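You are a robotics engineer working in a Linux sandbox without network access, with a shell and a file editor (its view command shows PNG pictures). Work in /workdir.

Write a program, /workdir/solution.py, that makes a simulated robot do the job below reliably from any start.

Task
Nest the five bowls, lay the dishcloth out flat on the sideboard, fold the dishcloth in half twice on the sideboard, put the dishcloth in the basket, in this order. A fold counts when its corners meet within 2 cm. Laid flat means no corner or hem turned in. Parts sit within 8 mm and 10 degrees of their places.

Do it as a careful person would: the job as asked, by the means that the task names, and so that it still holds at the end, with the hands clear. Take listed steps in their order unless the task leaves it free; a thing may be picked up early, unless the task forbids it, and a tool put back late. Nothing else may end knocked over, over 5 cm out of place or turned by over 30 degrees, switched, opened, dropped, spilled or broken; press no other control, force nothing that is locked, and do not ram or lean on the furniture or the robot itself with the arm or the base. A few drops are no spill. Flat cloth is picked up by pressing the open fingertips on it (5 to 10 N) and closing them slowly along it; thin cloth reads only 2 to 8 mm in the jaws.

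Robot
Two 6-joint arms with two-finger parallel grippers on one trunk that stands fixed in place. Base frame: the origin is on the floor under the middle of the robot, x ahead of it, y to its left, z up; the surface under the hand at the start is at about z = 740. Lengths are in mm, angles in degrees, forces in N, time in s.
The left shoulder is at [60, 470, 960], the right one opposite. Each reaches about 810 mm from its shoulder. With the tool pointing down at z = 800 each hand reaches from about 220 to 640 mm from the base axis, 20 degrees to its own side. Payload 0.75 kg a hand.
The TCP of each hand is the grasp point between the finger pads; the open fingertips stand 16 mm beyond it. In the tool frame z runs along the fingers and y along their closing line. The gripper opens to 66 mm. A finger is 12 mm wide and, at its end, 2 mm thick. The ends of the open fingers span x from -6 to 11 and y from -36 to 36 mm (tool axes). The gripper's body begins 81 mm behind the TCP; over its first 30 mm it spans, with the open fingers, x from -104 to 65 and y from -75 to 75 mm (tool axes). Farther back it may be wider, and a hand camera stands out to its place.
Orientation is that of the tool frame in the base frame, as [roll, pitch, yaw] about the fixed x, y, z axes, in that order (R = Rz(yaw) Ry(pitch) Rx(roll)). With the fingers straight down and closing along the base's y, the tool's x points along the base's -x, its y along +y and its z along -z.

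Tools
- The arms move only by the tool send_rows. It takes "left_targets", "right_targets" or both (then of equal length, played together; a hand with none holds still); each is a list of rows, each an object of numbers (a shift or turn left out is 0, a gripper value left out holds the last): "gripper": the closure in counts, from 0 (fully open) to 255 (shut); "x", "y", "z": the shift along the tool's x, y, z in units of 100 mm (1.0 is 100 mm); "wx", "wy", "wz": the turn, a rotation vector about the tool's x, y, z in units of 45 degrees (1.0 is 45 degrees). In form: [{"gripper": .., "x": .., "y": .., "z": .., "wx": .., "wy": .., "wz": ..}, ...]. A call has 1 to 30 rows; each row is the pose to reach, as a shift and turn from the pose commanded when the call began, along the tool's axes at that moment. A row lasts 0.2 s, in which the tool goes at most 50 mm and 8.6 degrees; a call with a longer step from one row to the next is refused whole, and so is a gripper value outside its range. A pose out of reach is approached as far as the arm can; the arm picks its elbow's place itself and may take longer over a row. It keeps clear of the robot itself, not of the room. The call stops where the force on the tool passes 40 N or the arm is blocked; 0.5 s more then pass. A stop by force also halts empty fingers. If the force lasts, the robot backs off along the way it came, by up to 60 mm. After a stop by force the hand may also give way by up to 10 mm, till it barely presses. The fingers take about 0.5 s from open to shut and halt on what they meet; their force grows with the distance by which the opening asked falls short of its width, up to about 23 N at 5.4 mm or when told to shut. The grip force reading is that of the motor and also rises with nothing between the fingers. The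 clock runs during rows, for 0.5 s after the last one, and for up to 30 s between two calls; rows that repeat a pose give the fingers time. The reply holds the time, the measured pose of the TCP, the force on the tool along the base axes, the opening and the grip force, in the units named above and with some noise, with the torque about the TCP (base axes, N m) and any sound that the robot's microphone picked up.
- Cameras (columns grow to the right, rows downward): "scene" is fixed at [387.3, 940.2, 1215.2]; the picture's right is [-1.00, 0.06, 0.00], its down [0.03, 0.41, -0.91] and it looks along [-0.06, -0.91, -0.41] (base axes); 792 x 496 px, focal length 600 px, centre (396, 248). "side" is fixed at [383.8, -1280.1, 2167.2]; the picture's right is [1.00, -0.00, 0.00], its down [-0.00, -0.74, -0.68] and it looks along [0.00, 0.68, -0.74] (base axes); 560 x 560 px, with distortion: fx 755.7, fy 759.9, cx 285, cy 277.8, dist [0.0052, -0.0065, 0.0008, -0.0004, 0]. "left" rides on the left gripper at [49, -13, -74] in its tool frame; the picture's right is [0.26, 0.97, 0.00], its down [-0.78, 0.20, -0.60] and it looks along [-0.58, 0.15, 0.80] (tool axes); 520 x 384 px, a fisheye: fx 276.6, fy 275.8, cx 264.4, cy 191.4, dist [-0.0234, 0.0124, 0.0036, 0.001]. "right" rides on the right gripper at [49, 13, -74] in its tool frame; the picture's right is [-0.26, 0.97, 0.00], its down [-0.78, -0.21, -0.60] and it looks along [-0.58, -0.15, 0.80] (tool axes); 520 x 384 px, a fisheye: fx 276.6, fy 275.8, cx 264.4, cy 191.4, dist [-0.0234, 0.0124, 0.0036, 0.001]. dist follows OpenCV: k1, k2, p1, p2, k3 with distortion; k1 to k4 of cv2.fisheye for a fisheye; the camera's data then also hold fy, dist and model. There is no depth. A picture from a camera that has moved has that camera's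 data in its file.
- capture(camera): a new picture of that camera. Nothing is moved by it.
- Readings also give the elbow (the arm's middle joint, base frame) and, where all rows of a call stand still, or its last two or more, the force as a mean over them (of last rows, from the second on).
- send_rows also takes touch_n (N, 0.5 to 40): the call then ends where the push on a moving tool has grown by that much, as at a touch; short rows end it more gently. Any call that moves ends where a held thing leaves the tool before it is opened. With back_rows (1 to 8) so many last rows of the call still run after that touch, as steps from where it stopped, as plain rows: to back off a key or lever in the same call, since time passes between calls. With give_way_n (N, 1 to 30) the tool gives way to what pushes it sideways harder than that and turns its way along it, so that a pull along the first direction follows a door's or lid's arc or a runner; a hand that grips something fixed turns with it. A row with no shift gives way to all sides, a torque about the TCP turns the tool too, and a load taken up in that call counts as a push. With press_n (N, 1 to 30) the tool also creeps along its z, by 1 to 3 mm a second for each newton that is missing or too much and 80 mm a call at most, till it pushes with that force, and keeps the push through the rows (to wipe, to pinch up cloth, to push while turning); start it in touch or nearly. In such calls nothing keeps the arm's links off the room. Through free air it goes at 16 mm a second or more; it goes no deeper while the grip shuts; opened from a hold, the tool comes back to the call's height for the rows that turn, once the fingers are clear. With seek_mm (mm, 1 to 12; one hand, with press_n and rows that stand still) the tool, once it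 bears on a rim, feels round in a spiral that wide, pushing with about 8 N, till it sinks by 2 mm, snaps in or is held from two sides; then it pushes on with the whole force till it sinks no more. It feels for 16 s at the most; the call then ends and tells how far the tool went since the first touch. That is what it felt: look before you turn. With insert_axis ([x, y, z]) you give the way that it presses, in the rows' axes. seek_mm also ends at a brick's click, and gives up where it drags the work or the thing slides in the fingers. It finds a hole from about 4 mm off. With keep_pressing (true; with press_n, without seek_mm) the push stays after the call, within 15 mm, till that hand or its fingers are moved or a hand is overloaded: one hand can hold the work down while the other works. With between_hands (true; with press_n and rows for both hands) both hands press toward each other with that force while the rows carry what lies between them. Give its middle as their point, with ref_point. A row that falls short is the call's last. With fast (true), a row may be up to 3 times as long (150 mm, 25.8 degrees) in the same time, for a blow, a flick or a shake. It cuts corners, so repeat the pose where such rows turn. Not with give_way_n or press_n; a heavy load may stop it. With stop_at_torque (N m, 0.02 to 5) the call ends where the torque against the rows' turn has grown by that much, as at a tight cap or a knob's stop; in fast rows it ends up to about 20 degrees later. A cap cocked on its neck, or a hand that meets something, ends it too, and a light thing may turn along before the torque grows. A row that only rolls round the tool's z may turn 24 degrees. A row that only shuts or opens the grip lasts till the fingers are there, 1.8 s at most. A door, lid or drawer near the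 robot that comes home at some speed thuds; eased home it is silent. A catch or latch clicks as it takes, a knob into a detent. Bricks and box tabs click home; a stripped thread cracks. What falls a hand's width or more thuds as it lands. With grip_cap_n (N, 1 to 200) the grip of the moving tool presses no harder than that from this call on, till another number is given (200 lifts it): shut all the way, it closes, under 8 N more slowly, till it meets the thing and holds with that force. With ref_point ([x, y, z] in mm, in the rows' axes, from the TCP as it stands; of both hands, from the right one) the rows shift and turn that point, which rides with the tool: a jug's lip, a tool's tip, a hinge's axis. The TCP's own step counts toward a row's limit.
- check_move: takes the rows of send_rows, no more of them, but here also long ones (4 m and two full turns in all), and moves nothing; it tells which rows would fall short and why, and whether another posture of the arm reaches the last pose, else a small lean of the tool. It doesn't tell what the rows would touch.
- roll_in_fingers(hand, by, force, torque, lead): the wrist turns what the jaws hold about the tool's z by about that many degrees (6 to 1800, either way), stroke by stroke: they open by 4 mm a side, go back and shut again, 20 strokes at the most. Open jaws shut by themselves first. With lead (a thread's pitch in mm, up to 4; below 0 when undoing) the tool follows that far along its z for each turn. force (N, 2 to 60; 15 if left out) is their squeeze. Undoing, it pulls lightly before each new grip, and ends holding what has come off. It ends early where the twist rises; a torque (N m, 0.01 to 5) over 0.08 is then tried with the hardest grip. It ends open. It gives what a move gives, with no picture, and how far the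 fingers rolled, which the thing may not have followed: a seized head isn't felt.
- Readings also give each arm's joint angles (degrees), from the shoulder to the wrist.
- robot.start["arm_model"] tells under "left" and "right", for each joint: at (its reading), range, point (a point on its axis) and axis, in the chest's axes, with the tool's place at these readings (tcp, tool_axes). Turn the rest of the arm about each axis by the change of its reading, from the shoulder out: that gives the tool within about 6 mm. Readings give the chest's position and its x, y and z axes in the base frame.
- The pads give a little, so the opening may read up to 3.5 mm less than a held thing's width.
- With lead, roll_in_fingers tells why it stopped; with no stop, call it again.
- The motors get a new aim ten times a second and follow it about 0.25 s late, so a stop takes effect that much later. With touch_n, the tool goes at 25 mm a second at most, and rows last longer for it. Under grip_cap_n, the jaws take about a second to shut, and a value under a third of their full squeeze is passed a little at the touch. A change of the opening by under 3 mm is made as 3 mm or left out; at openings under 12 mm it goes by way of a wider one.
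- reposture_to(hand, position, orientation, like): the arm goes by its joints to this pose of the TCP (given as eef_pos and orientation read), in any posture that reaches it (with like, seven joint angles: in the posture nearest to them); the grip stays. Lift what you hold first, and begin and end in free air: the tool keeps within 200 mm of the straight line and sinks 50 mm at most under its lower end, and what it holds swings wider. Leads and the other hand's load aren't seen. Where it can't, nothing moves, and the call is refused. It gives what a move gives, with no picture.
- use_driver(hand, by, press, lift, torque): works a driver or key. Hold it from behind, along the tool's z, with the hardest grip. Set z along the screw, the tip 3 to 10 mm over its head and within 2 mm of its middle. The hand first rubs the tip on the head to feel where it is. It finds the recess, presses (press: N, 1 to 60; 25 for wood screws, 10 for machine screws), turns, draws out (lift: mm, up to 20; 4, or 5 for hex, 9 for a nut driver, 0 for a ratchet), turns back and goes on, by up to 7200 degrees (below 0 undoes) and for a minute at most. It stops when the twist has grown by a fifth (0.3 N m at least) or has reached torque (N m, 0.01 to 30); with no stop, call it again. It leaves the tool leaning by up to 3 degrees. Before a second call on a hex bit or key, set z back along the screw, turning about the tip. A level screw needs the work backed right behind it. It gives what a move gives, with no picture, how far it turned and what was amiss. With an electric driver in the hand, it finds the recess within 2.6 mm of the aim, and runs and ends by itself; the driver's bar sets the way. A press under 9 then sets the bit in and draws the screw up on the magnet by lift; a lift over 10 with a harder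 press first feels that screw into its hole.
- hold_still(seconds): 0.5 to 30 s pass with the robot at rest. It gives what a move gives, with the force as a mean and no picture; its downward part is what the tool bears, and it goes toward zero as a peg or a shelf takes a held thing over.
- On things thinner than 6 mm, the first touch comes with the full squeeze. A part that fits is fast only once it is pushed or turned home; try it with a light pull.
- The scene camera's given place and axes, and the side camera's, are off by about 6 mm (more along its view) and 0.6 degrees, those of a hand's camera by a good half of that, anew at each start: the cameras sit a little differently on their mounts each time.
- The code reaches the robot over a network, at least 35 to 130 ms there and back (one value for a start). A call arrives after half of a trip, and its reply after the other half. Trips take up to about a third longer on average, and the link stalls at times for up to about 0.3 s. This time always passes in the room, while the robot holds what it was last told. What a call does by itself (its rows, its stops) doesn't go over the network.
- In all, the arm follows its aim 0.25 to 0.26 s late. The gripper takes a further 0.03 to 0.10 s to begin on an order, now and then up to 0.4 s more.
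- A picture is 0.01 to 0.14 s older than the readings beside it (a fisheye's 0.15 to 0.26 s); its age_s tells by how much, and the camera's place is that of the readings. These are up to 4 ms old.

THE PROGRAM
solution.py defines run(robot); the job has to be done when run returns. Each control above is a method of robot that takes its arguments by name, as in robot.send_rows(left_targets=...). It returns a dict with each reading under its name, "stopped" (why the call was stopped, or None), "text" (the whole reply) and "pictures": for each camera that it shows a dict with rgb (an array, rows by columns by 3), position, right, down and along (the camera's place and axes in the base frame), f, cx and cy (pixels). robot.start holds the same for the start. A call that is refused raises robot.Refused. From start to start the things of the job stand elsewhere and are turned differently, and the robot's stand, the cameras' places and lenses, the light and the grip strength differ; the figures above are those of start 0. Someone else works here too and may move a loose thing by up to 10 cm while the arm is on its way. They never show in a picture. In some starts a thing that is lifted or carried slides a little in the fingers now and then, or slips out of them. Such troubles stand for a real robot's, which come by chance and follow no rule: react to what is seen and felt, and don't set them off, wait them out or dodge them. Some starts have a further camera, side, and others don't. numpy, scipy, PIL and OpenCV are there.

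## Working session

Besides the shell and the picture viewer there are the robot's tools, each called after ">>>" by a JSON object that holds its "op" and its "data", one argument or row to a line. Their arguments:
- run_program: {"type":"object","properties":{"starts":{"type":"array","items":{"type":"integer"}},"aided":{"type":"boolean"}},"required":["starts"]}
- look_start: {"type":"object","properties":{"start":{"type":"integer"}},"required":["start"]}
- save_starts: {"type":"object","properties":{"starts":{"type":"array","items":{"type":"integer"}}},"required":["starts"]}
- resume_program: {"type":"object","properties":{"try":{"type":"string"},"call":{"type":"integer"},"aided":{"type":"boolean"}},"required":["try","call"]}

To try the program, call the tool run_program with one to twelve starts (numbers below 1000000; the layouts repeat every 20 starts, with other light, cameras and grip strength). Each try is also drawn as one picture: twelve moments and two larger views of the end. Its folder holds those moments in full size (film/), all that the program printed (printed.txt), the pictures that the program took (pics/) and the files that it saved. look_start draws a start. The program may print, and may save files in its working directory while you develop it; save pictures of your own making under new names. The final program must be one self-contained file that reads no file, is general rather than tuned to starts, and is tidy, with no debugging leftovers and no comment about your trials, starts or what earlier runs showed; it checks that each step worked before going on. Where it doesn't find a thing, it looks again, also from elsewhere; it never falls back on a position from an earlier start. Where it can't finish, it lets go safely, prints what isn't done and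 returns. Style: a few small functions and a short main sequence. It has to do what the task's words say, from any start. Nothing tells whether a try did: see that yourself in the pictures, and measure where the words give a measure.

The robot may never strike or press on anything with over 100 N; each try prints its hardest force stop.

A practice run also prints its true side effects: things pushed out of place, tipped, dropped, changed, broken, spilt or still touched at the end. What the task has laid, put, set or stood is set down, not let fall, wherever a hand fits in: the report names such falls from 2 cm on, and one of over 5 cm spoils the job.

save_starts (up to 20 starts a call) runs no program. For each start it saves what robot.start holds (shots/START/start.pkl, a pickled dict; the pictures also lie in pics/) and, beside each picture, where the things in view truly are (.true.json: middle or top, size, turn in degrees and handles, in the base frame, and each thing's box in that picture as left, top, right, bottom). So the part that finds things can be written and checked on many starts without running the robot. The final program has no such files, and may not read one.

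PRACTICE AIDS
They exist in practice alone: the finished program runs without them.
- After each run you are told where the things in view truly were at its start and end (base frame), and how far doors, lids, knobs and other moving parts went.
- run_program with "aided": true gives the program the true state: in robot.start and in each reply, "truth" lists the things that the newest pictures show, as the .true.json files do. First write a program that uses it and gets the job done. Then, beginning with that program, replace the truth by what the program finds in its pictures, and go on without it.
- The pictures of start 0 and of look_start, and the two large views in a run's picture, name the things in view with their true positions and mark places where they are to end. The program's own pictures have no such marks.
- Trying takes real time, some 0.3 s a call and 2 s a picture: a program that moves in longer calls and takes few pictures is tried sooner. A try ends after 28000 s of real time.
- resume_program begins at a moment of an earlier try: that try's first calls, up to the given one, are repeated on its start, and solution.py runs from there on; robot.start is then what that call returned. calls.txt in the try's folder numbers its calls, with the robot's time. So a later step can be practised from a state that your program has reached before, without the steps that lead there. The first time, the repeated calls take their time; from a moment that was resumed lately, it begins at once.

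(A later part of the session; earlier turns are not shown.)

>>> {"op": "run_program", "data": {
  "starts": [224,225,226,227,228,229,230,231,232,233,234,235]
}}

```text
start 224: the program ran to its end; ended at 586 s after 367 calls; force stops 0; side effects: none; picture: runs/105_start224/film.png
truly, at the start (base frame, mm): blue prep bowl middle [356.0, 196.0, 765.0], turned -73.0 degrees; green prep bowl middle [559.0, 363.0, 763.0], turned -86.0 degrees; yellow prep bowl middle [376.0, 356.0, 761.0], turned -78.0 degrees; orange prep bowl middle [485.0, 147.0, 759.0], turned -86.0 degrees; red prep bowl middle [547.0, 260.0, 757.0], turned -86.0 degrees; dishcloth middle [417.0, -28.0, 753.0], its own corners [[337.0, 77.0, 741.0], [332.0, -116.0, 741.0], [520.0, -131.0, 751.0], [513.0, 60.0, 741.0]], 40% lying open; sideboard top [448.0, -30.0, 740.0], turned 90.0 degrees; cloth basket top [440.0, -355.0, 744.0], turned -90.0 degrees
truly, at the end (base frame, mm): blue prep bowl middle [359.0, 365.0, 765.0], turned -73.0 degrees; green prep bowl middle [360.0, 367.0, 767.0], turned -86.0 degrees; yellow prep bowl middle [362.0, 369.0, 769.0], turned -80.0 degrees; orange prep bowl middle [360.0, 367.0, 771.0], turned -103.0 degrees; red prep bowl middle [361.0, 367.0, 773.0], turned -107.0 degrees; dishcloth middle [446.0, -344.0, 752.0], its own corners [[520.0, -430.0, 748.0], [513.0, -425.0, 746.0], [511.0, -425.0, 745.0], [502.0, -430.0, 752.0]], 26% lying open; sideboard top [448.0, -30.0, 740.0], turned 90.0 degrees; cloth basket top [440.0, -355.0, 744.0], turned -90.0 degrees; basket middle [440.0, -355.0, 762.0], turned -90.0 degrees

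start 225: the program ran to its end; ended at 565 s after 386 calls; force stops 0; side effects: none; picture: runs/105_start225/film.png
truly, at the start (base frame, mm): blue prep bowl middle [349.0, 220.0, 765.0], turned -79.0 degrees; green prep bowl middle [564.0, 353.0, 763.0], turned -88.0 degrees; yellow prep bowl middle [439.0, 371.0, 761.0], turned -97.0 degrees; orange prep bowl middle [465.0, 184.0, 759.0], turned -82.0 degrees; red prep bowl middle [554.0, 176.0, 757.0], turned -100.0 degrees; dishcloth middle [417.0, -28.0, 753.0], its own corners [[337.0, 77.0, 741.0], [332.0, -116.0, 741.0], [520.0, -131.0, 751.0], [513.0, 60.0, 741.0]], 40% lying open; sideboard top [448.0, -30.0, 740.0], turned 90.0 degrees; cloth basket top [440.0, -355.0, 744.0], turned -90.0 degrees; basket middle [440.0, -355.0, 762.0], turned -90.0 degrees
truly, at the end (base frame, mm): blue prep bowl middle [351.0, 367.0, 765.0], turned -79.0 degrees; green prep bowl middle [353.0, 367.0, 767.0], turned -71.0 degrees; yellow prep bowl middle [353.0, 370.0, 769.0], turned -96.0 degrees; orange prep bowl middle [351.0, 370.0, 771.0], turned -78.0 degrees; red prep bowl middle [351.0, 368.0, 773.0], turned -152.0 degrees; dishcloth middle [438.0, -352.0, 753.0], its own corners [[515.0, -433.0, 747.0], [520.0, -421.0, 746.0], [514.0, -426.0, 745.0], [512.0, -420.0, 751.0]], 24% lying open; sideboard top [448.0, -30.0, 740.0], turned 90.0 degrees; cloth basket top [440.0, -355.0, 744.0], turned -90.0 degrees; basket middle [440.0, -355.0, 762.0], turned -90.0 degrees

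start 226: the program ran to its end; ended at 593 s after 412 calls; force stops 0; side effects: none; picture: runs/105_start226/film.png
truly, at the start (base frame, mm): blue prep bowl middle [333.0, 319.0, 765.0], turned -86.0 degrees; green prep bowl middle [570.0, 343.0, 763.0], turned -83.0 degrees; yellow prep bowl middle [452.0, 373.0, 761.0], turned -89.0 degrees; orange prep bowl middle [452.0, 210.0, 759.0], turned -85.0 degrees; red prep bowl middle [587.0, 140.0, 757.0], turned -119.0 degrees; dishcloth middle [417.0, -27.0, 753.0], its own corners [[337.0, 77.0, 741.0], [332.0, -116.0, 741.0], [520.0, -131.0, 751.0], [513.0, 61.0, 741.0]], 40% lying open; sideboard top [448.0, -30.0, 740.0], turned 90.0 degrees; cloth basket top [440.0, -355.0, 744.0], turned -90.0 degrees; basket middle [440.0, -355.0, 762.0], turned -90.0 degrees
truly, at the end (base frame, mm): blue prep bowl middle [330.0, 370.0, 765.0], turned -84.0 degrees; green prep bowl middle [330.0, 371.0, 767.0], turned -54.0 degrees; yellow prep bowl middle [331.0, 375.0, 769.0], turned -82.0 degrees; orange prep bowl middle [329.0, 376.0, 771.0], turned -83.0 degrees; red prep bowl middle [329.0, 374.0, 773.0], turned -171.0 degrees; dishcloth middle [444.0, -354.0, 754.0], its own corners [[519.0, -436.0, 745.0], [523.0, -422.0, 747.0], [521.0, -426.0, 745.0], [517.0, -427.0, 750.0]], 24% lying open; sideboard top [448.0, -30.0, 740.0], turned 90.0 degrees; cloth basket top [440.0, -355.0, 744.0], turned -90.0 degrees; basket middle [440.0, -355.0, 762.0], turned -90.0 degrees

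start 227: the program ran to its end; ended at 568 s after 372 calls; force stops 0; side effects: none; picture: runs/105_start227/film.png
truly, at the start (base frame, mm): blue prep bowl middle [338.0, 272.0, 765.0], turned -76.0 degrees; green prep bowl middle [545.0, 360.0, 763.0], turned -85.0 degrees; yellow prep bowl middle [373.0, 383.0, 761.0], turned -89.0 degrees; orange prep bowl middle [482.0, 211.0, 759.0], turned -81.0 degrees; red prep bowl middle [570.0, 263.0, 757.0], turned -101.0 degrees; dishcloth middle [417.0, -27.0, 753.0], its own corners [[337.0, 77.0, 741.0], [332.0, -116.0, 741.0], [520.0, -131.0, 751.0], [513.0, 61.0, 741.0]], 40% lying open; sideboard top [448.0, -30.0, 740.0], turned 90.0 degrees; cloth basket top [440.0, -355.0, 744.0], turned -90.0 degrees; basket middle [440.0, -355.0, 762.0], turned -90.0 degrees
truly, at the end (base frame, mm): blue prep bowl middle [339.0, 365.0, 765.0], turned -77.0 degrees; green prep bowl middle [341.0, 369.0, 767.0], turned -72.0 degrees; yellow prep bowl middle [339.0, 369.0, 769.0], turned -93.0 degrees; orange prep bowl middle [337.0, 365.0, 771.0], turned -80.0 degrees; red prep bowl middle [340.0, 368.0, 773.0], turned -41.0 degrees; dishcloth middle [445.0, -345.0, 753.0], its own corners [[520.0, -433.0, 746.0], [516.0, -423.0, 746.0], [512.0, -424.0, 745.0], [506.0, -428.0, 751.0]], 26% lying open; sideboard top [448.0, -30.0, 740.0], turned 90.0 degrees; cloth basket top [440.0, -355.0, 744.0], turned -90.0 degrees; basket middle [440.0, -355.0, 762.0], turned -90.0 degrees

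start 228: the program ran to its end; ended at 549 s after 369 calls; force stops 0; side effects: none; picture: runs/105_start228/film.png
truly, at the start (base frame, mm): blue prep bowl middle [350.0, 206.0, 765.0], turned -69.0 degrees; green prep bowl middle [558.0, 355.0, 763.0], turned -92.0 degrees; yellow prep bowl middle [393.0, 367.0, 761.0], turned -106.0 degrees; orange prep bowl middle [503.0, 128.0, 759.0], turned -60.0 degrees; red prep bowl middle [480.0, 223.0, 757.0], turned -98.0 degrees; dishcloth middle [417.0, -28.0, 753.0], its own corners [[337.0, 77.0, 741.0], [332.0, -116.0, 741.0], [520.0, -131.0, 751.0], [513.0, 60.0, 741.0]], 40% lying open; sideboard top [448.0, -30.0, 740.0], turned 90.0 degrees; cloth basket top [440.0, -355.0, 744.0], turned -90.0 degrees; basket middle [440.0, -355.0, 762.0], turned -90.0 degrees
truly, at the end (base frame, mm): blue prep bowl middle [351.0, 366.0, 765.0], turned -68.0 degrees; green prep bowl middle [351.0, 368.0, 767.0], turned -77.0 degrees; yellow prep bowl middle [353.0, 370.0, 769.0], turned -103.0 degrees; orange prep bowl middle [353.0, 370.0, 771.0], turned -106.0 degrees; red prep bowl middle [350.0, 369.0, 773.0], turned -91.0 degrees; dishcloth middle [448.0, -350.0, 752.0], its own corners [[518.0, -439.0, 746.0], [520.0, -429.0, 746.0], [515.0, -430.0, 745.0], [515.0, -428.0, 751.0]], 26% lying open; sideboard top [448.0, -30.0, 740.0], turned 90.0 degrees; cloth basket top [440.0, -355.0, 744.0], turned -90.0 degrees; basket middle [440.0, -355.0, 762.0], turned -90.0 degrees

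start 229: the program ran to its end; ended at 95 s after 67 calls; force stops 0; side effects: none; picture: runs/105_start229/film.png
truly, at the start (base frame, mm): blue prep bowl middle [341.0, 278.0, 765.0], turned -96.0 degrees; green prep bowl middle [551.0, 367.0, 763.0], turned -95.0 degrees; yellow prep bowl middle [439.0, 360.0, 761.0], turned -89.0 degrees; orange prep bowl middle [472.0, 264.0, 759.0], turned -90.0 degrees; red prep bowl middle [559.0, 148.0, 757.0], turned -79.0 degrees; dishcloth middle [417.0, -27.0, 753.0], its own corners [[337.0, 77.0, 741.0], [332.0, -116.0, 741.0], [520.0, -131.0, 751.0], [513.0, 61.0, 741.0]], 40% lying open; sideboard top [448.0, -30.0, 740.0], turned 90.0 degrees; cloth basket top [440.0, -355.0, 744.0], turned -90.0 degrees; basket middle [440.0, -355.0, 762.0], turned -90.0 degrees
truly, at the end (base frame, mm): blue prep bowl middle [341.0, 278.0, 765.0], turned -96.0 degrees; green prep bowl middle [438.0, 313.0, 805.0], turned -88.0 degrees; yellow prep bowl middle [438.0, 360.0, 761.0], turned -89.0 degrees; orange prep bowl middle [471.0, 265.0, 759.0], turned -90.0 degrees; red prep bowl middle [559.0, 148.0, 757.0], turned -79.0 degrees; dishcloth middle [417.0, -27.0, 753.0], its own corners [[337.0, 77.0, 741.0], [332.0, -116.0, 741.0], [520.0, -131.0, 751.0], [513.0, 61.0, 741.0]], 40% lying open; sideboard top [448.0, -30.0, 740.0], turned 90.0 degrees; cloth basket top [440.0, -355.0, 744.0], turned -90.0 degrees; basket middle [440.0, -355.0, 762.0], turned -90.0 degrees
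Stopped, as the green bowl was not found standing upright. Not done: nest the bowls; make room for the dishcloth; lay it flat and fold it in half; fold it in half again; put it in the basket.

start 230: the program ran to its end; ended at 568 s after 364 calls; force stops 0; side effects: none; picture: runs/105_start230/film.png
truly, at the start (base frame, mm): blue prep bowl middle [324.0, 262.0, 765.0], turned -92.0 degrees; green prep bowl middle [546.0, 371.0, 763.0], turned -88.0 degrees; yellow prep bowl middle [426.0, 379.0, 761.0], turned -89.0 degrees; orange prep bowl middle [589.0, 123.0, 759.0], turned -88.0 degrees; red prep bowl middle [532.0, 273.0, 757.0], turned -73.0 degrees; dishcloth middle [417.0, -28.0, 753.0], its own corners [[337.0, 77.0, 741.0], [332.0, -116.0, 741.0], [520.0, -131.0, 751.0], [513.0, 60.0, 741.0]], 40% lying open; sideboard top [448.0, -30.0, 740.0], turned 90.0 degrees; cloth basket top [440.0, -355.0, 744.0], turned -90.0 degrees; basket middle [440.0, -355.0, 762.0], turned -90.0 degrees
truly, at the end (base frame, mm): blue prep bowl middle [322.0, 368.0, 765.0], turned -90.0 degrees; green prep bowl middle [321.0, 369.0, 767.0], turned -51.0 degrees; yellow prep bowl middle [319.0, 373.0, 769.0], turned -90.0 degrees; orange prep bowl middle [322.0, 371.0, 771.0], turned -143.0 degrees; red prep bowl middle [325.0, 372.0, 773.0], turned -51.0 degrees; dishcloth middle [443.0, -342.0, 752.0], its own corners [[513.0, -424.0, 749.0], [511.0, -424.0, 747.0], [506.0, -426.0, 745.0], [501.0, -423.0, 751.0]], 24% lying open; sideboard top [448.0, -30.0, 740.0], turned 90.0 degrees; cloth basket top [440.0, -355.0, 744.0], turned -90.0 degrees; basket middle [440.0, -355.0, 762.0], turned -90.0 degrees

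start 231: the program ran to its end; ended at 567 s after 396 calls; force stops 0; side effects: none; picture: runs/105_start231/film.png
truly, at the start (base frame, mm): blue prep bowl middle [356.0, 245.0, 765.0], turned -89.0 degrees; green prep bowl middle [555.0, 349.0, 763.0], turned -82.0 degrees; yellow prep bowl middle [326.0, 363.0, 761.0], turned -91.0 degrees; orange prep bowl middle [484.0, 244.0, 759.0], turned -91.0 degrees; red prep bowl middle [562.0, 165.0, 757.0], turned -91.0 degrees; dishcloth middle [417.0, -28.0, 753.0], its own corners [[337.0, 77.0, 741.0], [332.0, -116.0, 741.0], [520.0, -131.0, 751.0], [513.0, 60.0, 741.0]], 40% lying open; sideboard top [448.0, -30.0, 740.0], turned 90.0 degrees; cloth basket top [440.0, -355.0, 744.0], turned -90.0 degrees; basket middle [440.0, -355.0, 762.0], turned -90.0 degrees
truly, at the end (base frame, mm): blue prep bowl middle [359.0, 365.0, 765.0], turned -89.0 degrees; green prep bowl middle [360.0, 364.0, 767.0], turned -72.0 degrees; yellow prep bowl middle [361.0, 369.0, 769.0], turned -93.0 degrees; orange prep bowl middle [360.0, 368.0, 771.0], turned -90.0 degrees; red prep bowl middle [359.0, 364.0, 773.0], turned -123.0 degrees; dishcloth middle [448.0, -349.0, 752.0], its own corners [[532.0, -428.0, 745.0], [528.0, -421.0, 745.0], [509.0, -427.0, 748.0], [506.0, -433.0, 750.0]], 27% lying open; sideboard top [448.0, -30.0, 740.0], turned 90.0 degrees; cloth basket top [440.0, -355.0, 744.0], turned -90.0 degrees; basket middle [440.0, -355.0, 762.0], turned -90.0 degrees

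start 232: the program ran to its end; ended at 559 s after 378 calls; force stops 0; side effects: none; picture: runs/105_start232/film.png
truly, at the start (base frame, mm): blue prep bowl middle [343.0, 242.0, 765.0], turned -107.0 degrees; green prep bowl middle [566.0, 363.0, 763.0], turned -101.0 degrees; yellow prep bowl middle [401.0, 369.0, 761.0], turned -70.0 degrees; orange prep bowl middle [475.0, 144.0, 759.0], turned -56.0 degrees; red prep bowl middle [582.0, 176.0, 757.0], turned -100.0 degrees; dishcloth middle [417.0, -28.0, 753.0], its own corners [[337.0, 77.0, 741.0], [332.0, -116.0, 741.0], [520.0, -131.0, 751.0], [513.0, 60.0, 741.0]], 40% lying open; sideboard top [448.0, -30.0, 740.0], turned 90.0 degrees; cloth basket top [440.0, -355.0, 744.0], turned -90.0 degrees; basket middle [440.0, -355.0, 762.0], turned -90.0 degrees
truly, at the end (base frame, mm): blue prep bowl middle [345.0, 365.0, 765.0], turned -106.0 degrees; green prep bowl middle [347.0, 363.0, 767.0], turned -90.0 degrees; yellow prep bowl middle [347.0, 366.0, 769.0], turned -67.0 degrees; orange prep bowl middle [345.0, 362.0, 771.0], turned -81.0 degrees; red prep bowl middle [345.0, 366.0, 773.0], turned -46.0 degrees; dishcloth middle [441.0, -347.0, 754.0], its own corners [[484.0, -441.0, 745.0], [460.0, -391.0, 745.0], [519.0, -424.0, 747.0], [494.0, -449.0, 747.0]], 27% lying open; sideboard top [448.0, -30.0, 740.0], turned 90.0 degrees; cloth basket top [440.0, -355.0, 744.0], turned -90.0 degrees; basket middle [440.0, -355.0, 762.0], turned -90.0 degrees

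start 233: the program ran to its end; ended at 591 s after 410 calls; force stops 0; side effects: none; picture: runs/105_start233/film.png
truly, at the start (base frame, mm): blue prep bowl middle [351.0, 196.0, 765.0], turned -73.0 degrees; green prep bowl middle [561.0, 363.0, 763.0], turned -86.0 degrees; yellow prep bowl middle [393.0, 359.0, 761.0], turned -106.0 degrees; orange prep bowl middle [473.0, 212.0, 759.0], turned -88.0 degrees; red prep bowl middle [583.0, 139.0, 757.0], turned -56.0 degrees; dishcloth middle [417.0, -28.0, 753.0], its own corners [[337.0, 77.0, 741.0], [332.0, -116.0, 741.0], [520.0, -131.0, 751.0], [513.0, 60.0, 741.0]], 40% lying open; sideboard top [448.0, -30.0, 740.0], turned 90.0 degrees; cloth basket top [440.0, -355.0, 744.0], turned -90.0 degrees
truly, at the end (base frame, mm): blue prep bowl middle [352.0, 366.0, 765.0], turned -75.0 degrees; green prep bowl middle [354.0, 368.0, 767.0], turned -74.0 degrees; yellow prep bowl middle [355.0, 371.0, 769.0], turned -109.0 degrees; orange prep bowl middle [352.0, 368.0, 771.0], turned -92.0 degrees; red prep bowl middle [354.0, 372.0, 773.0], turned -18.0 degrees; dishcloth middle [443.0, -350.0, 753.0], its own corners [[518.0, -429.0, 748.0], [515.0, -426.0, 747.0], [518.0, -426.0, 745.0], [506.0, -429.0, 752.0]], 24% lying open; sideboard top [448.0, -30.0, 740.0], turned 90.0 degrees; cloth basket top [440.0, -355.0, 744.0], turned -90.0 degrees; basket middle [440.0, -355.0, 762.0], turned -90.0 degrees

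start 234: the program ran to its end; ended at 608 s after 415 calls; force stops 0; side effects: none; picture: runs/105_start234/film.png
truly, at the start (base frame, mm): blue prep bowl middle [333.0, 201.0, 765.0], turned -99.0 degrees; green prep bowl middle [572.0, 353.0, 763.0], turned -90.0 degrees; yellow prep bowl middle [464.0, 382.0, 761.0], turned -90.0 degrees; orange prep bowl middle [504.0, 166.0, 759.0], turned -80.0 degrees; red prep bowl middle [545.0, 249.0, 757.0], turned -77.0 degrees; dishcloth middle [417.0, -28.0, 753.0], its own corners [[337.0, 77.0, 741.0], [332.0, -116.0, 741.0], [520.0, -131.0, 751.0], [513.0, 60.0, 741.0]], 40% lying open; sideboard top [448.0, -30.0, 740.0], turned 90.0 degrees; cloth basket top [440.0, -355.0, 744.0], turned -90.0 degrees; basket middle [440.0, -355.0, 762.0], turned -90.0 degrees
truly, at the end (base frame, mm): blue prep bowl middle [331.0, 362.0, 765.0], turned -99.0 degrees; green prep bowl middle [333.0, 364.0, 767.0], turned -92.0 degrees; yellow prep bowl middle [334.0, 367.0, 769.0], turned -99.0 degrees; orange prep bowl middle [332.0, 364.0, 771.0], turned -107.0 degrees; red prep bowl middle [334.0, 367.0, 773.0], turned -58.0 degrees; dishcloth middle [446.0, -346.0, 752.0], its own corners [[524.0, -424.0, 746.0], [513.0, -426.0, 747.0], [514.0, -427.0, 745.0], [504.0, -429.0, 752.0]], 26% lying open; sideboard top [448.0, -30.0, 740.0], turned 90.0 degrees; cloth basket top [440.0, -355.0, 744.0], turned -90.0 degrees; basket middle [440.0, -355.0, 762.0], turned -90.0 degrees

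start 235: the program ran to its end; ended at 566 s after 387 calls; force stops 0; side effects: none; picture: runs/105_start235/film.png
truly, at the start (base frame, mm): blue prep bowl middle [358.0, 226.0, 765.0], turned -93.0 degrees; green prep bowl middle [552.0, 358.0, 763.0], turned -93.0 degrees; yellow prep bowl middle [417.0, 358.0, 761.0], turned -78.0 degrees; orange prep bowl middle [481.0, 238.0, 759.0], turned -82.0 degrees; red prep bowl middle [537.0, 131.0, 757.0], turned -105.0 degrees; dishcloth middle [417.0, -28.0, 753.0], its own corners [[337.0, 77.0, 741.0], [332.0, -116.0, 741.0], [520.0, -131.0, 751.0], [513.0, 60.0, 741.0]], 40% lying open; sideboard top [448.0, -30.0, 740.0], turned 90.0 degrees; cloth basket top [440.0, -355.0, 744.0], turned -90.0 degrees; basket middle [440.0, -355.0, 762.0], turned -90.0 degrees
truly, at the end (base frame, mm): blue prep bowl middle [358.0, 366.0, 765.0], turned -95.0 degrees; green prep bowl middle [360.0, 366.0, 767.0], turned -93.0 degrees; yellow prep bowl middle [362.0, 370.0, 769.0], turned -79.0 degrees; orange prep bowl middle [360.0, 371.0, 771.0], turned -84.0 degrees; red prep bowl middle [358.0, 368.0, 773.0], turned -149.0 degrees; dishcloth middle [452.0, -352.0, 754.0], its own corners [[529.0, -432.0, 745.0], [530.0, -420.0, 745.0], [524.0, -426.0, 745.0], [523.0, -427.0, 749.0]], 23% lying open; sideboard top [448.0, -30.0, 740.0], turned 90.0 degrees; cloth basket top [440.0, -355.0, 744.0], turned -90.0 degrees; basket middle [440.0, -355.0, 762.0], turned -90.0 degrees
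```

```bash
cd /workdir && cat > dev/ends.py <<'E'
import sys,glob,numpy as np,cv2,os
# contact sheet of the last n hand pictures of a run
r=sys.argv[1]; n=int(sys.argv[2]); skip=int(sys.argv[3]) if len(sys.argv)>3 else 0
fs=sorted(f for f in glob.glob('/workdir/runs/%s/pics/*.png'%r) if 'scene' not in f and 'side' not in f)
fs=fs[-n-skip:len(fs)-skip]
ims=[cv2.putText(cv2.imread(f),os.path.basename(f),(5,20),0,0.6,(0,255,0),2) for f in fs]
while len(ims)%3: ims.append(ims[0]*0)
cv2.imwrite('/workdir/v/%s.jpg'%(sys.argv[4] if len(sys.argv)>4 else 'a'),np.vstack([np.hstack(ims[i:i+3]) for i in range(0,len(ims),3)]))
E
python3 dev/ends.py 105_start232 12 0 a; python3 dev/ends.py 105_start229 9 0 b; tail -28 runs/105_start229/calls.txt | tr '\n' ';'; ls runs/105_start229 runs/105_start229/film
```

```text
40 67.1 s send_rows;41 68.5 s send_rows;42 69.4 s send_rows;43 70.4 s send_rows;44 71.4 s send_rows;45 72.4 s send_rows;46 73.3 s send_rows;47 74.7 s send_rows;48 76.3 s send_rows;49 79.0 s send_rows;50 80.0 s send_rows;51 81.2 s send_rows;52 83.3 s send_rows;53 83.4 s capture;54 84.9 s send_rows;55 85.0 s capture;56 86.2 s send_rows;57 86.3 s capture;58 87.9 s send_rows;59 88.0 s capture;60 89.6 s send_rows;61 89.7 s capture;62 91.8 s send_rows;63 91.8 s capture;64 93.5 s send_rows;65 93.5 s capture;66 94.6 s send_rows;67 95.3 s send_rows;runs/105_start229:
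calls.txt
film
film.png
pics
printed.txt
solution.py

runs/105_start229/film:
00_0s.png
01_5s.png
02_17s.png
03_24s.png
04_29s.png
05_41s.png
06_48s.png
07_67s.png
08_72s.png
09_79s.png
10_92s.png
11_95s.png
```

View /workdir/v/a.jpg

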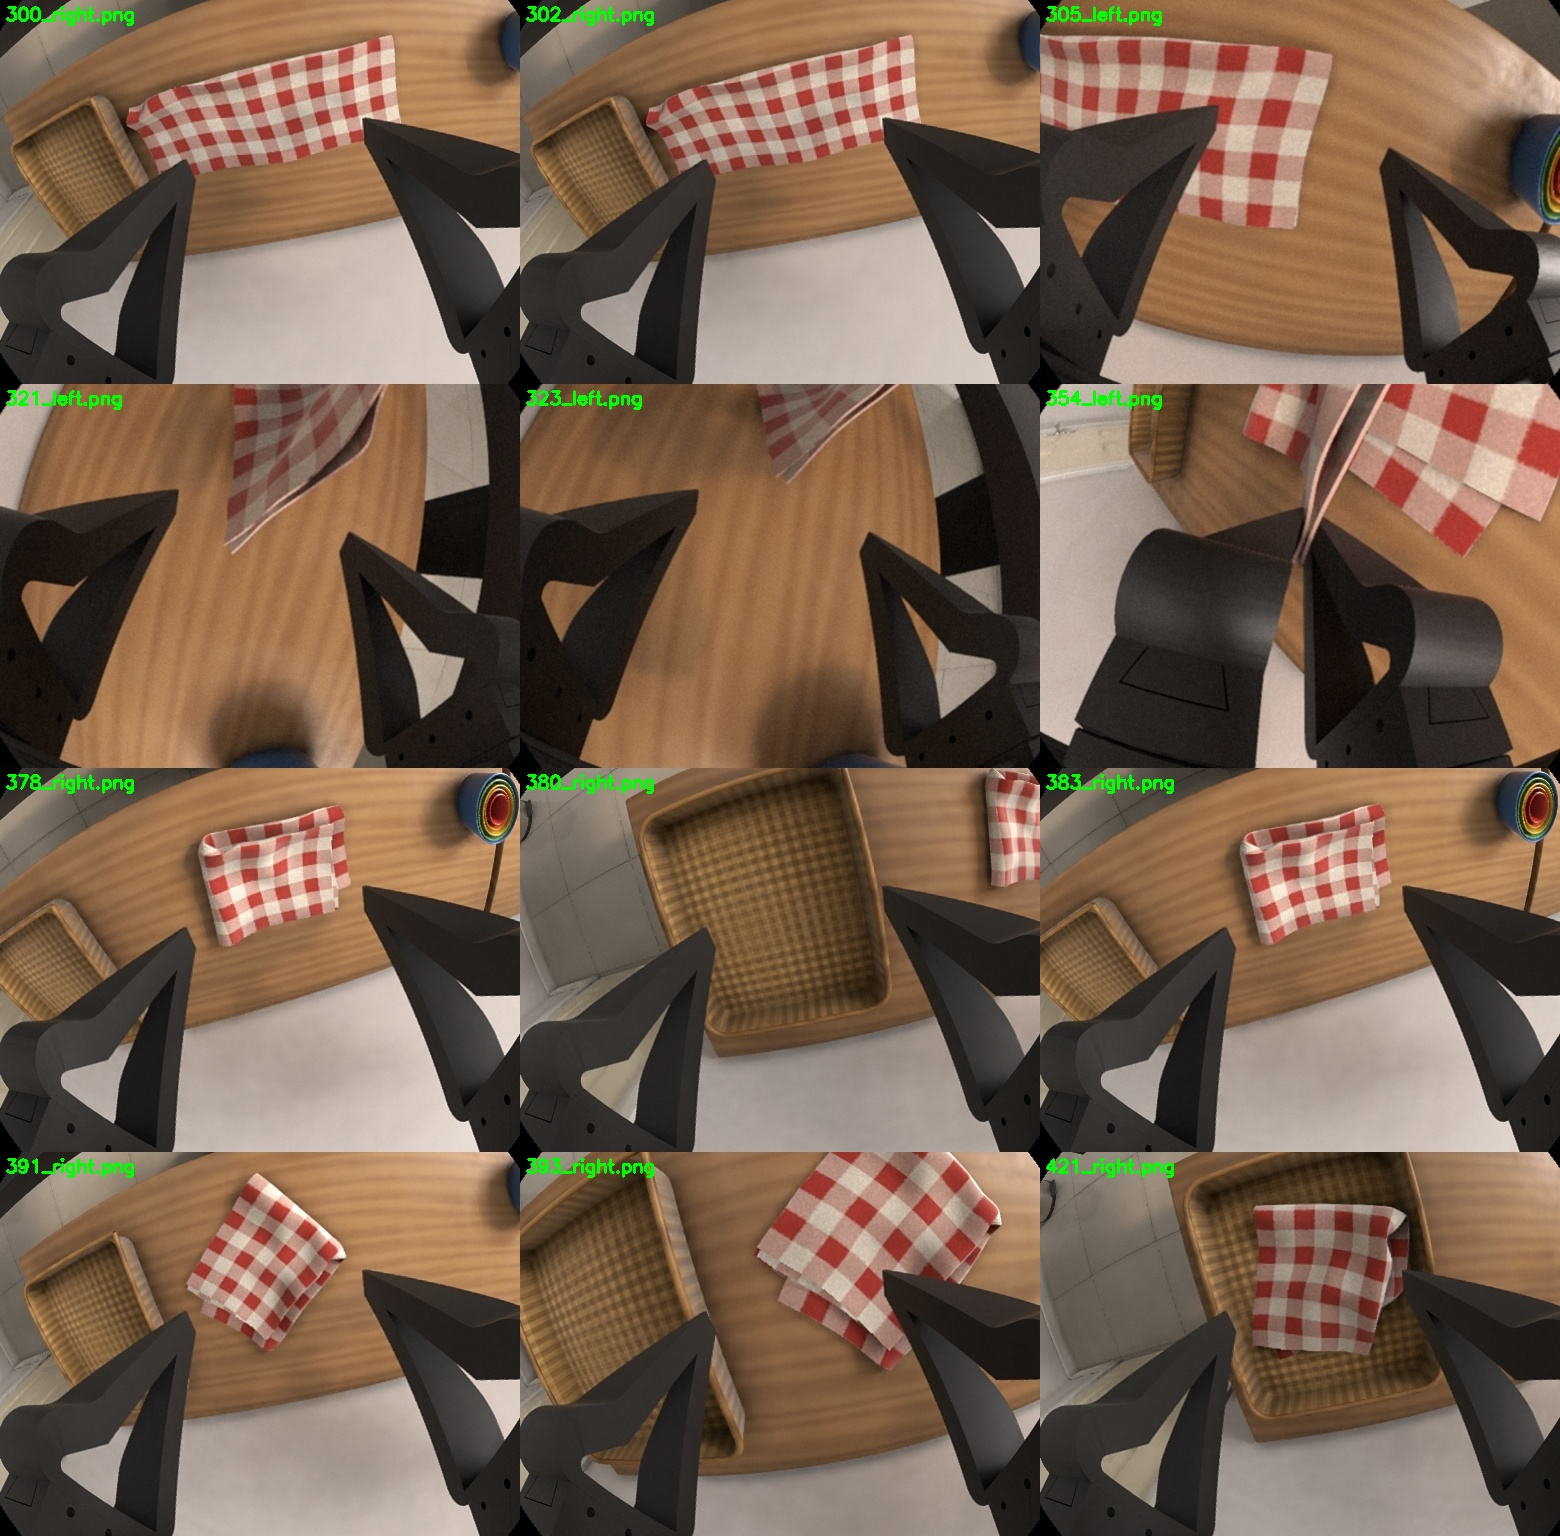

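View /workdir/runs/105_start229/film.png

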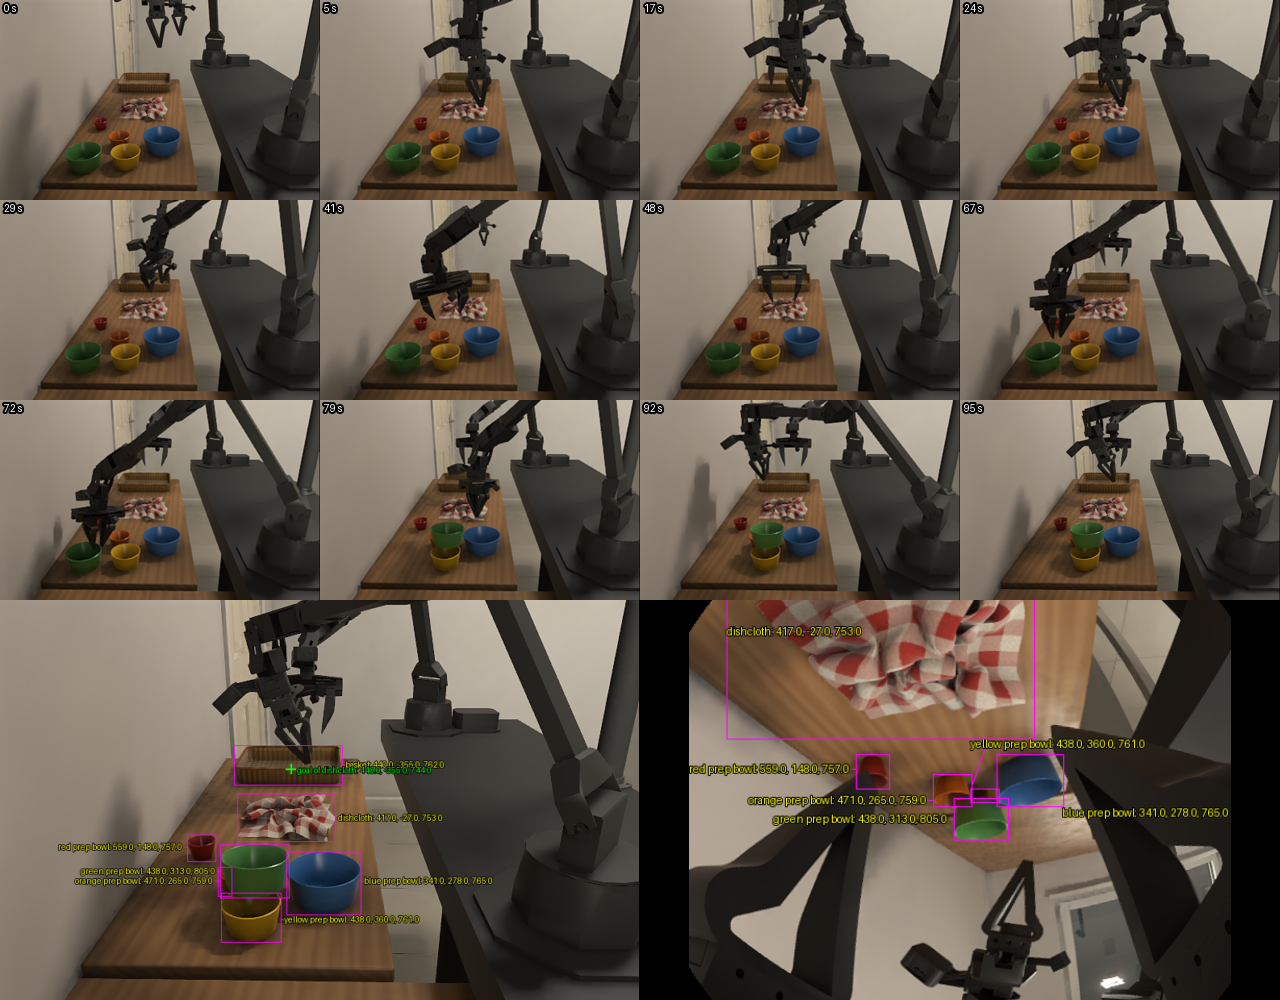

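```bash
cd /workdir && grep -h " hang | GAPS" runs/104_start21[2-9]/trace.txt | awk 'NR%2==1' | cut -c1-120; python3 - <<'E'
import cv2,glob,os,numpy as np
def pics(r,side): return sorted(glob.glob('runs/%s/pics/*_%s.png'%(r,side)))
def lab(f): return cv2.putText(cv2.imread(f),f[5:8]+f[14:17]+' '+os.path.basename(f)[:5],(5,20),0,0.6,(0,255,0),2)
rows=[]
for r,last in (('105_start232',300),('104_start218',301),('105_start233',None)):
    R=pics(r,'right')
    if last is None: i=len(R)-8
    else: i=[int(os.path.basename(f)[:3]) for f in R].index(last)
    print(r,[os.path.basename(f)[:3] for f in R[-14:]])
    rows.append(np.hstack([lab(f) for f in R[i-2:i+1]]))
cv2.imwrite('v/a.jpg',np.vstack(rows))
rows=[]
for r in ('105_start231','105_start234','105_start224'):
    R=pics(r,'right'); L=pics(r,'left')
    rows.append(np.hstack([lab(L[-1]),lab(R[-2]),lab(R[-1])]))
cv2.imwrite('v/b.jpg',np.vstack(rows))
E
ls runs/105_start232/film
```

```text
343 #232 hang | GAPS [19, -3, 3] [21, 3, 3] NL [502, 131, 761] NR [500, -228, 762] top 898 open 0.10
351 #237 hang | GAPS [16, -7, 3] [31, 3, 10] NL [511, 134, 761] NR [500, -226, 759] top 896 open 0.11
319 #218 hang | GAPS [23, -2, 3] [27, 1, 3] NL [501, 131, 760] NR [500, -225, 761] top 896 open 0.11
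324 #225 hang | GAPS [12, -4, 3] [16, 1, 4] NL [507, 132, 762] NR [500, -226, 761] top 898 open 0.10
347 #245 hang | GAPS [17, -1, 0] [30, 2, 4] NL [484, 139, 761] NR [494, -218, 761] top 896 open 0.11
346 #242 hang | GAPS [12, -2, 4] [26, 1, 3] NL [504, 136, 761] NR [504, -222, 761] top 896 open 0.11
356 #251 hang | GAPS [14, -1, -1] [47, -26, -2] NL [501, 121, 761] NR [482, -205, 779] top 895 open 0.20
356 #255 hang | GAPS [15, -4, 4] [29, 2, 4] NL [502, 133, 760] NR [499, -226, 763] top 898 open 0.11
105_start232 ['228', '244', '262', '264', '269', '271', '300', '302', '378', '380', '383', '391', '393', '421']
104_start218 ['245', '258', '260', '265', '267', '301', '303', '401', '403', '405', '416', '424', '426', '457']
105_start233 ['227', '243', '260', '263', '267', '269', '302', '304', '404', '407', '409', '418', '420', '455']
00_0s.png
01_29s.png
02_62s.png
03_90s.png
04_113s.png
05_141s.png
06_180s.png
07_227s.png
08_279s.png
09_372s.png
10_459s.png
11_559s.png
```

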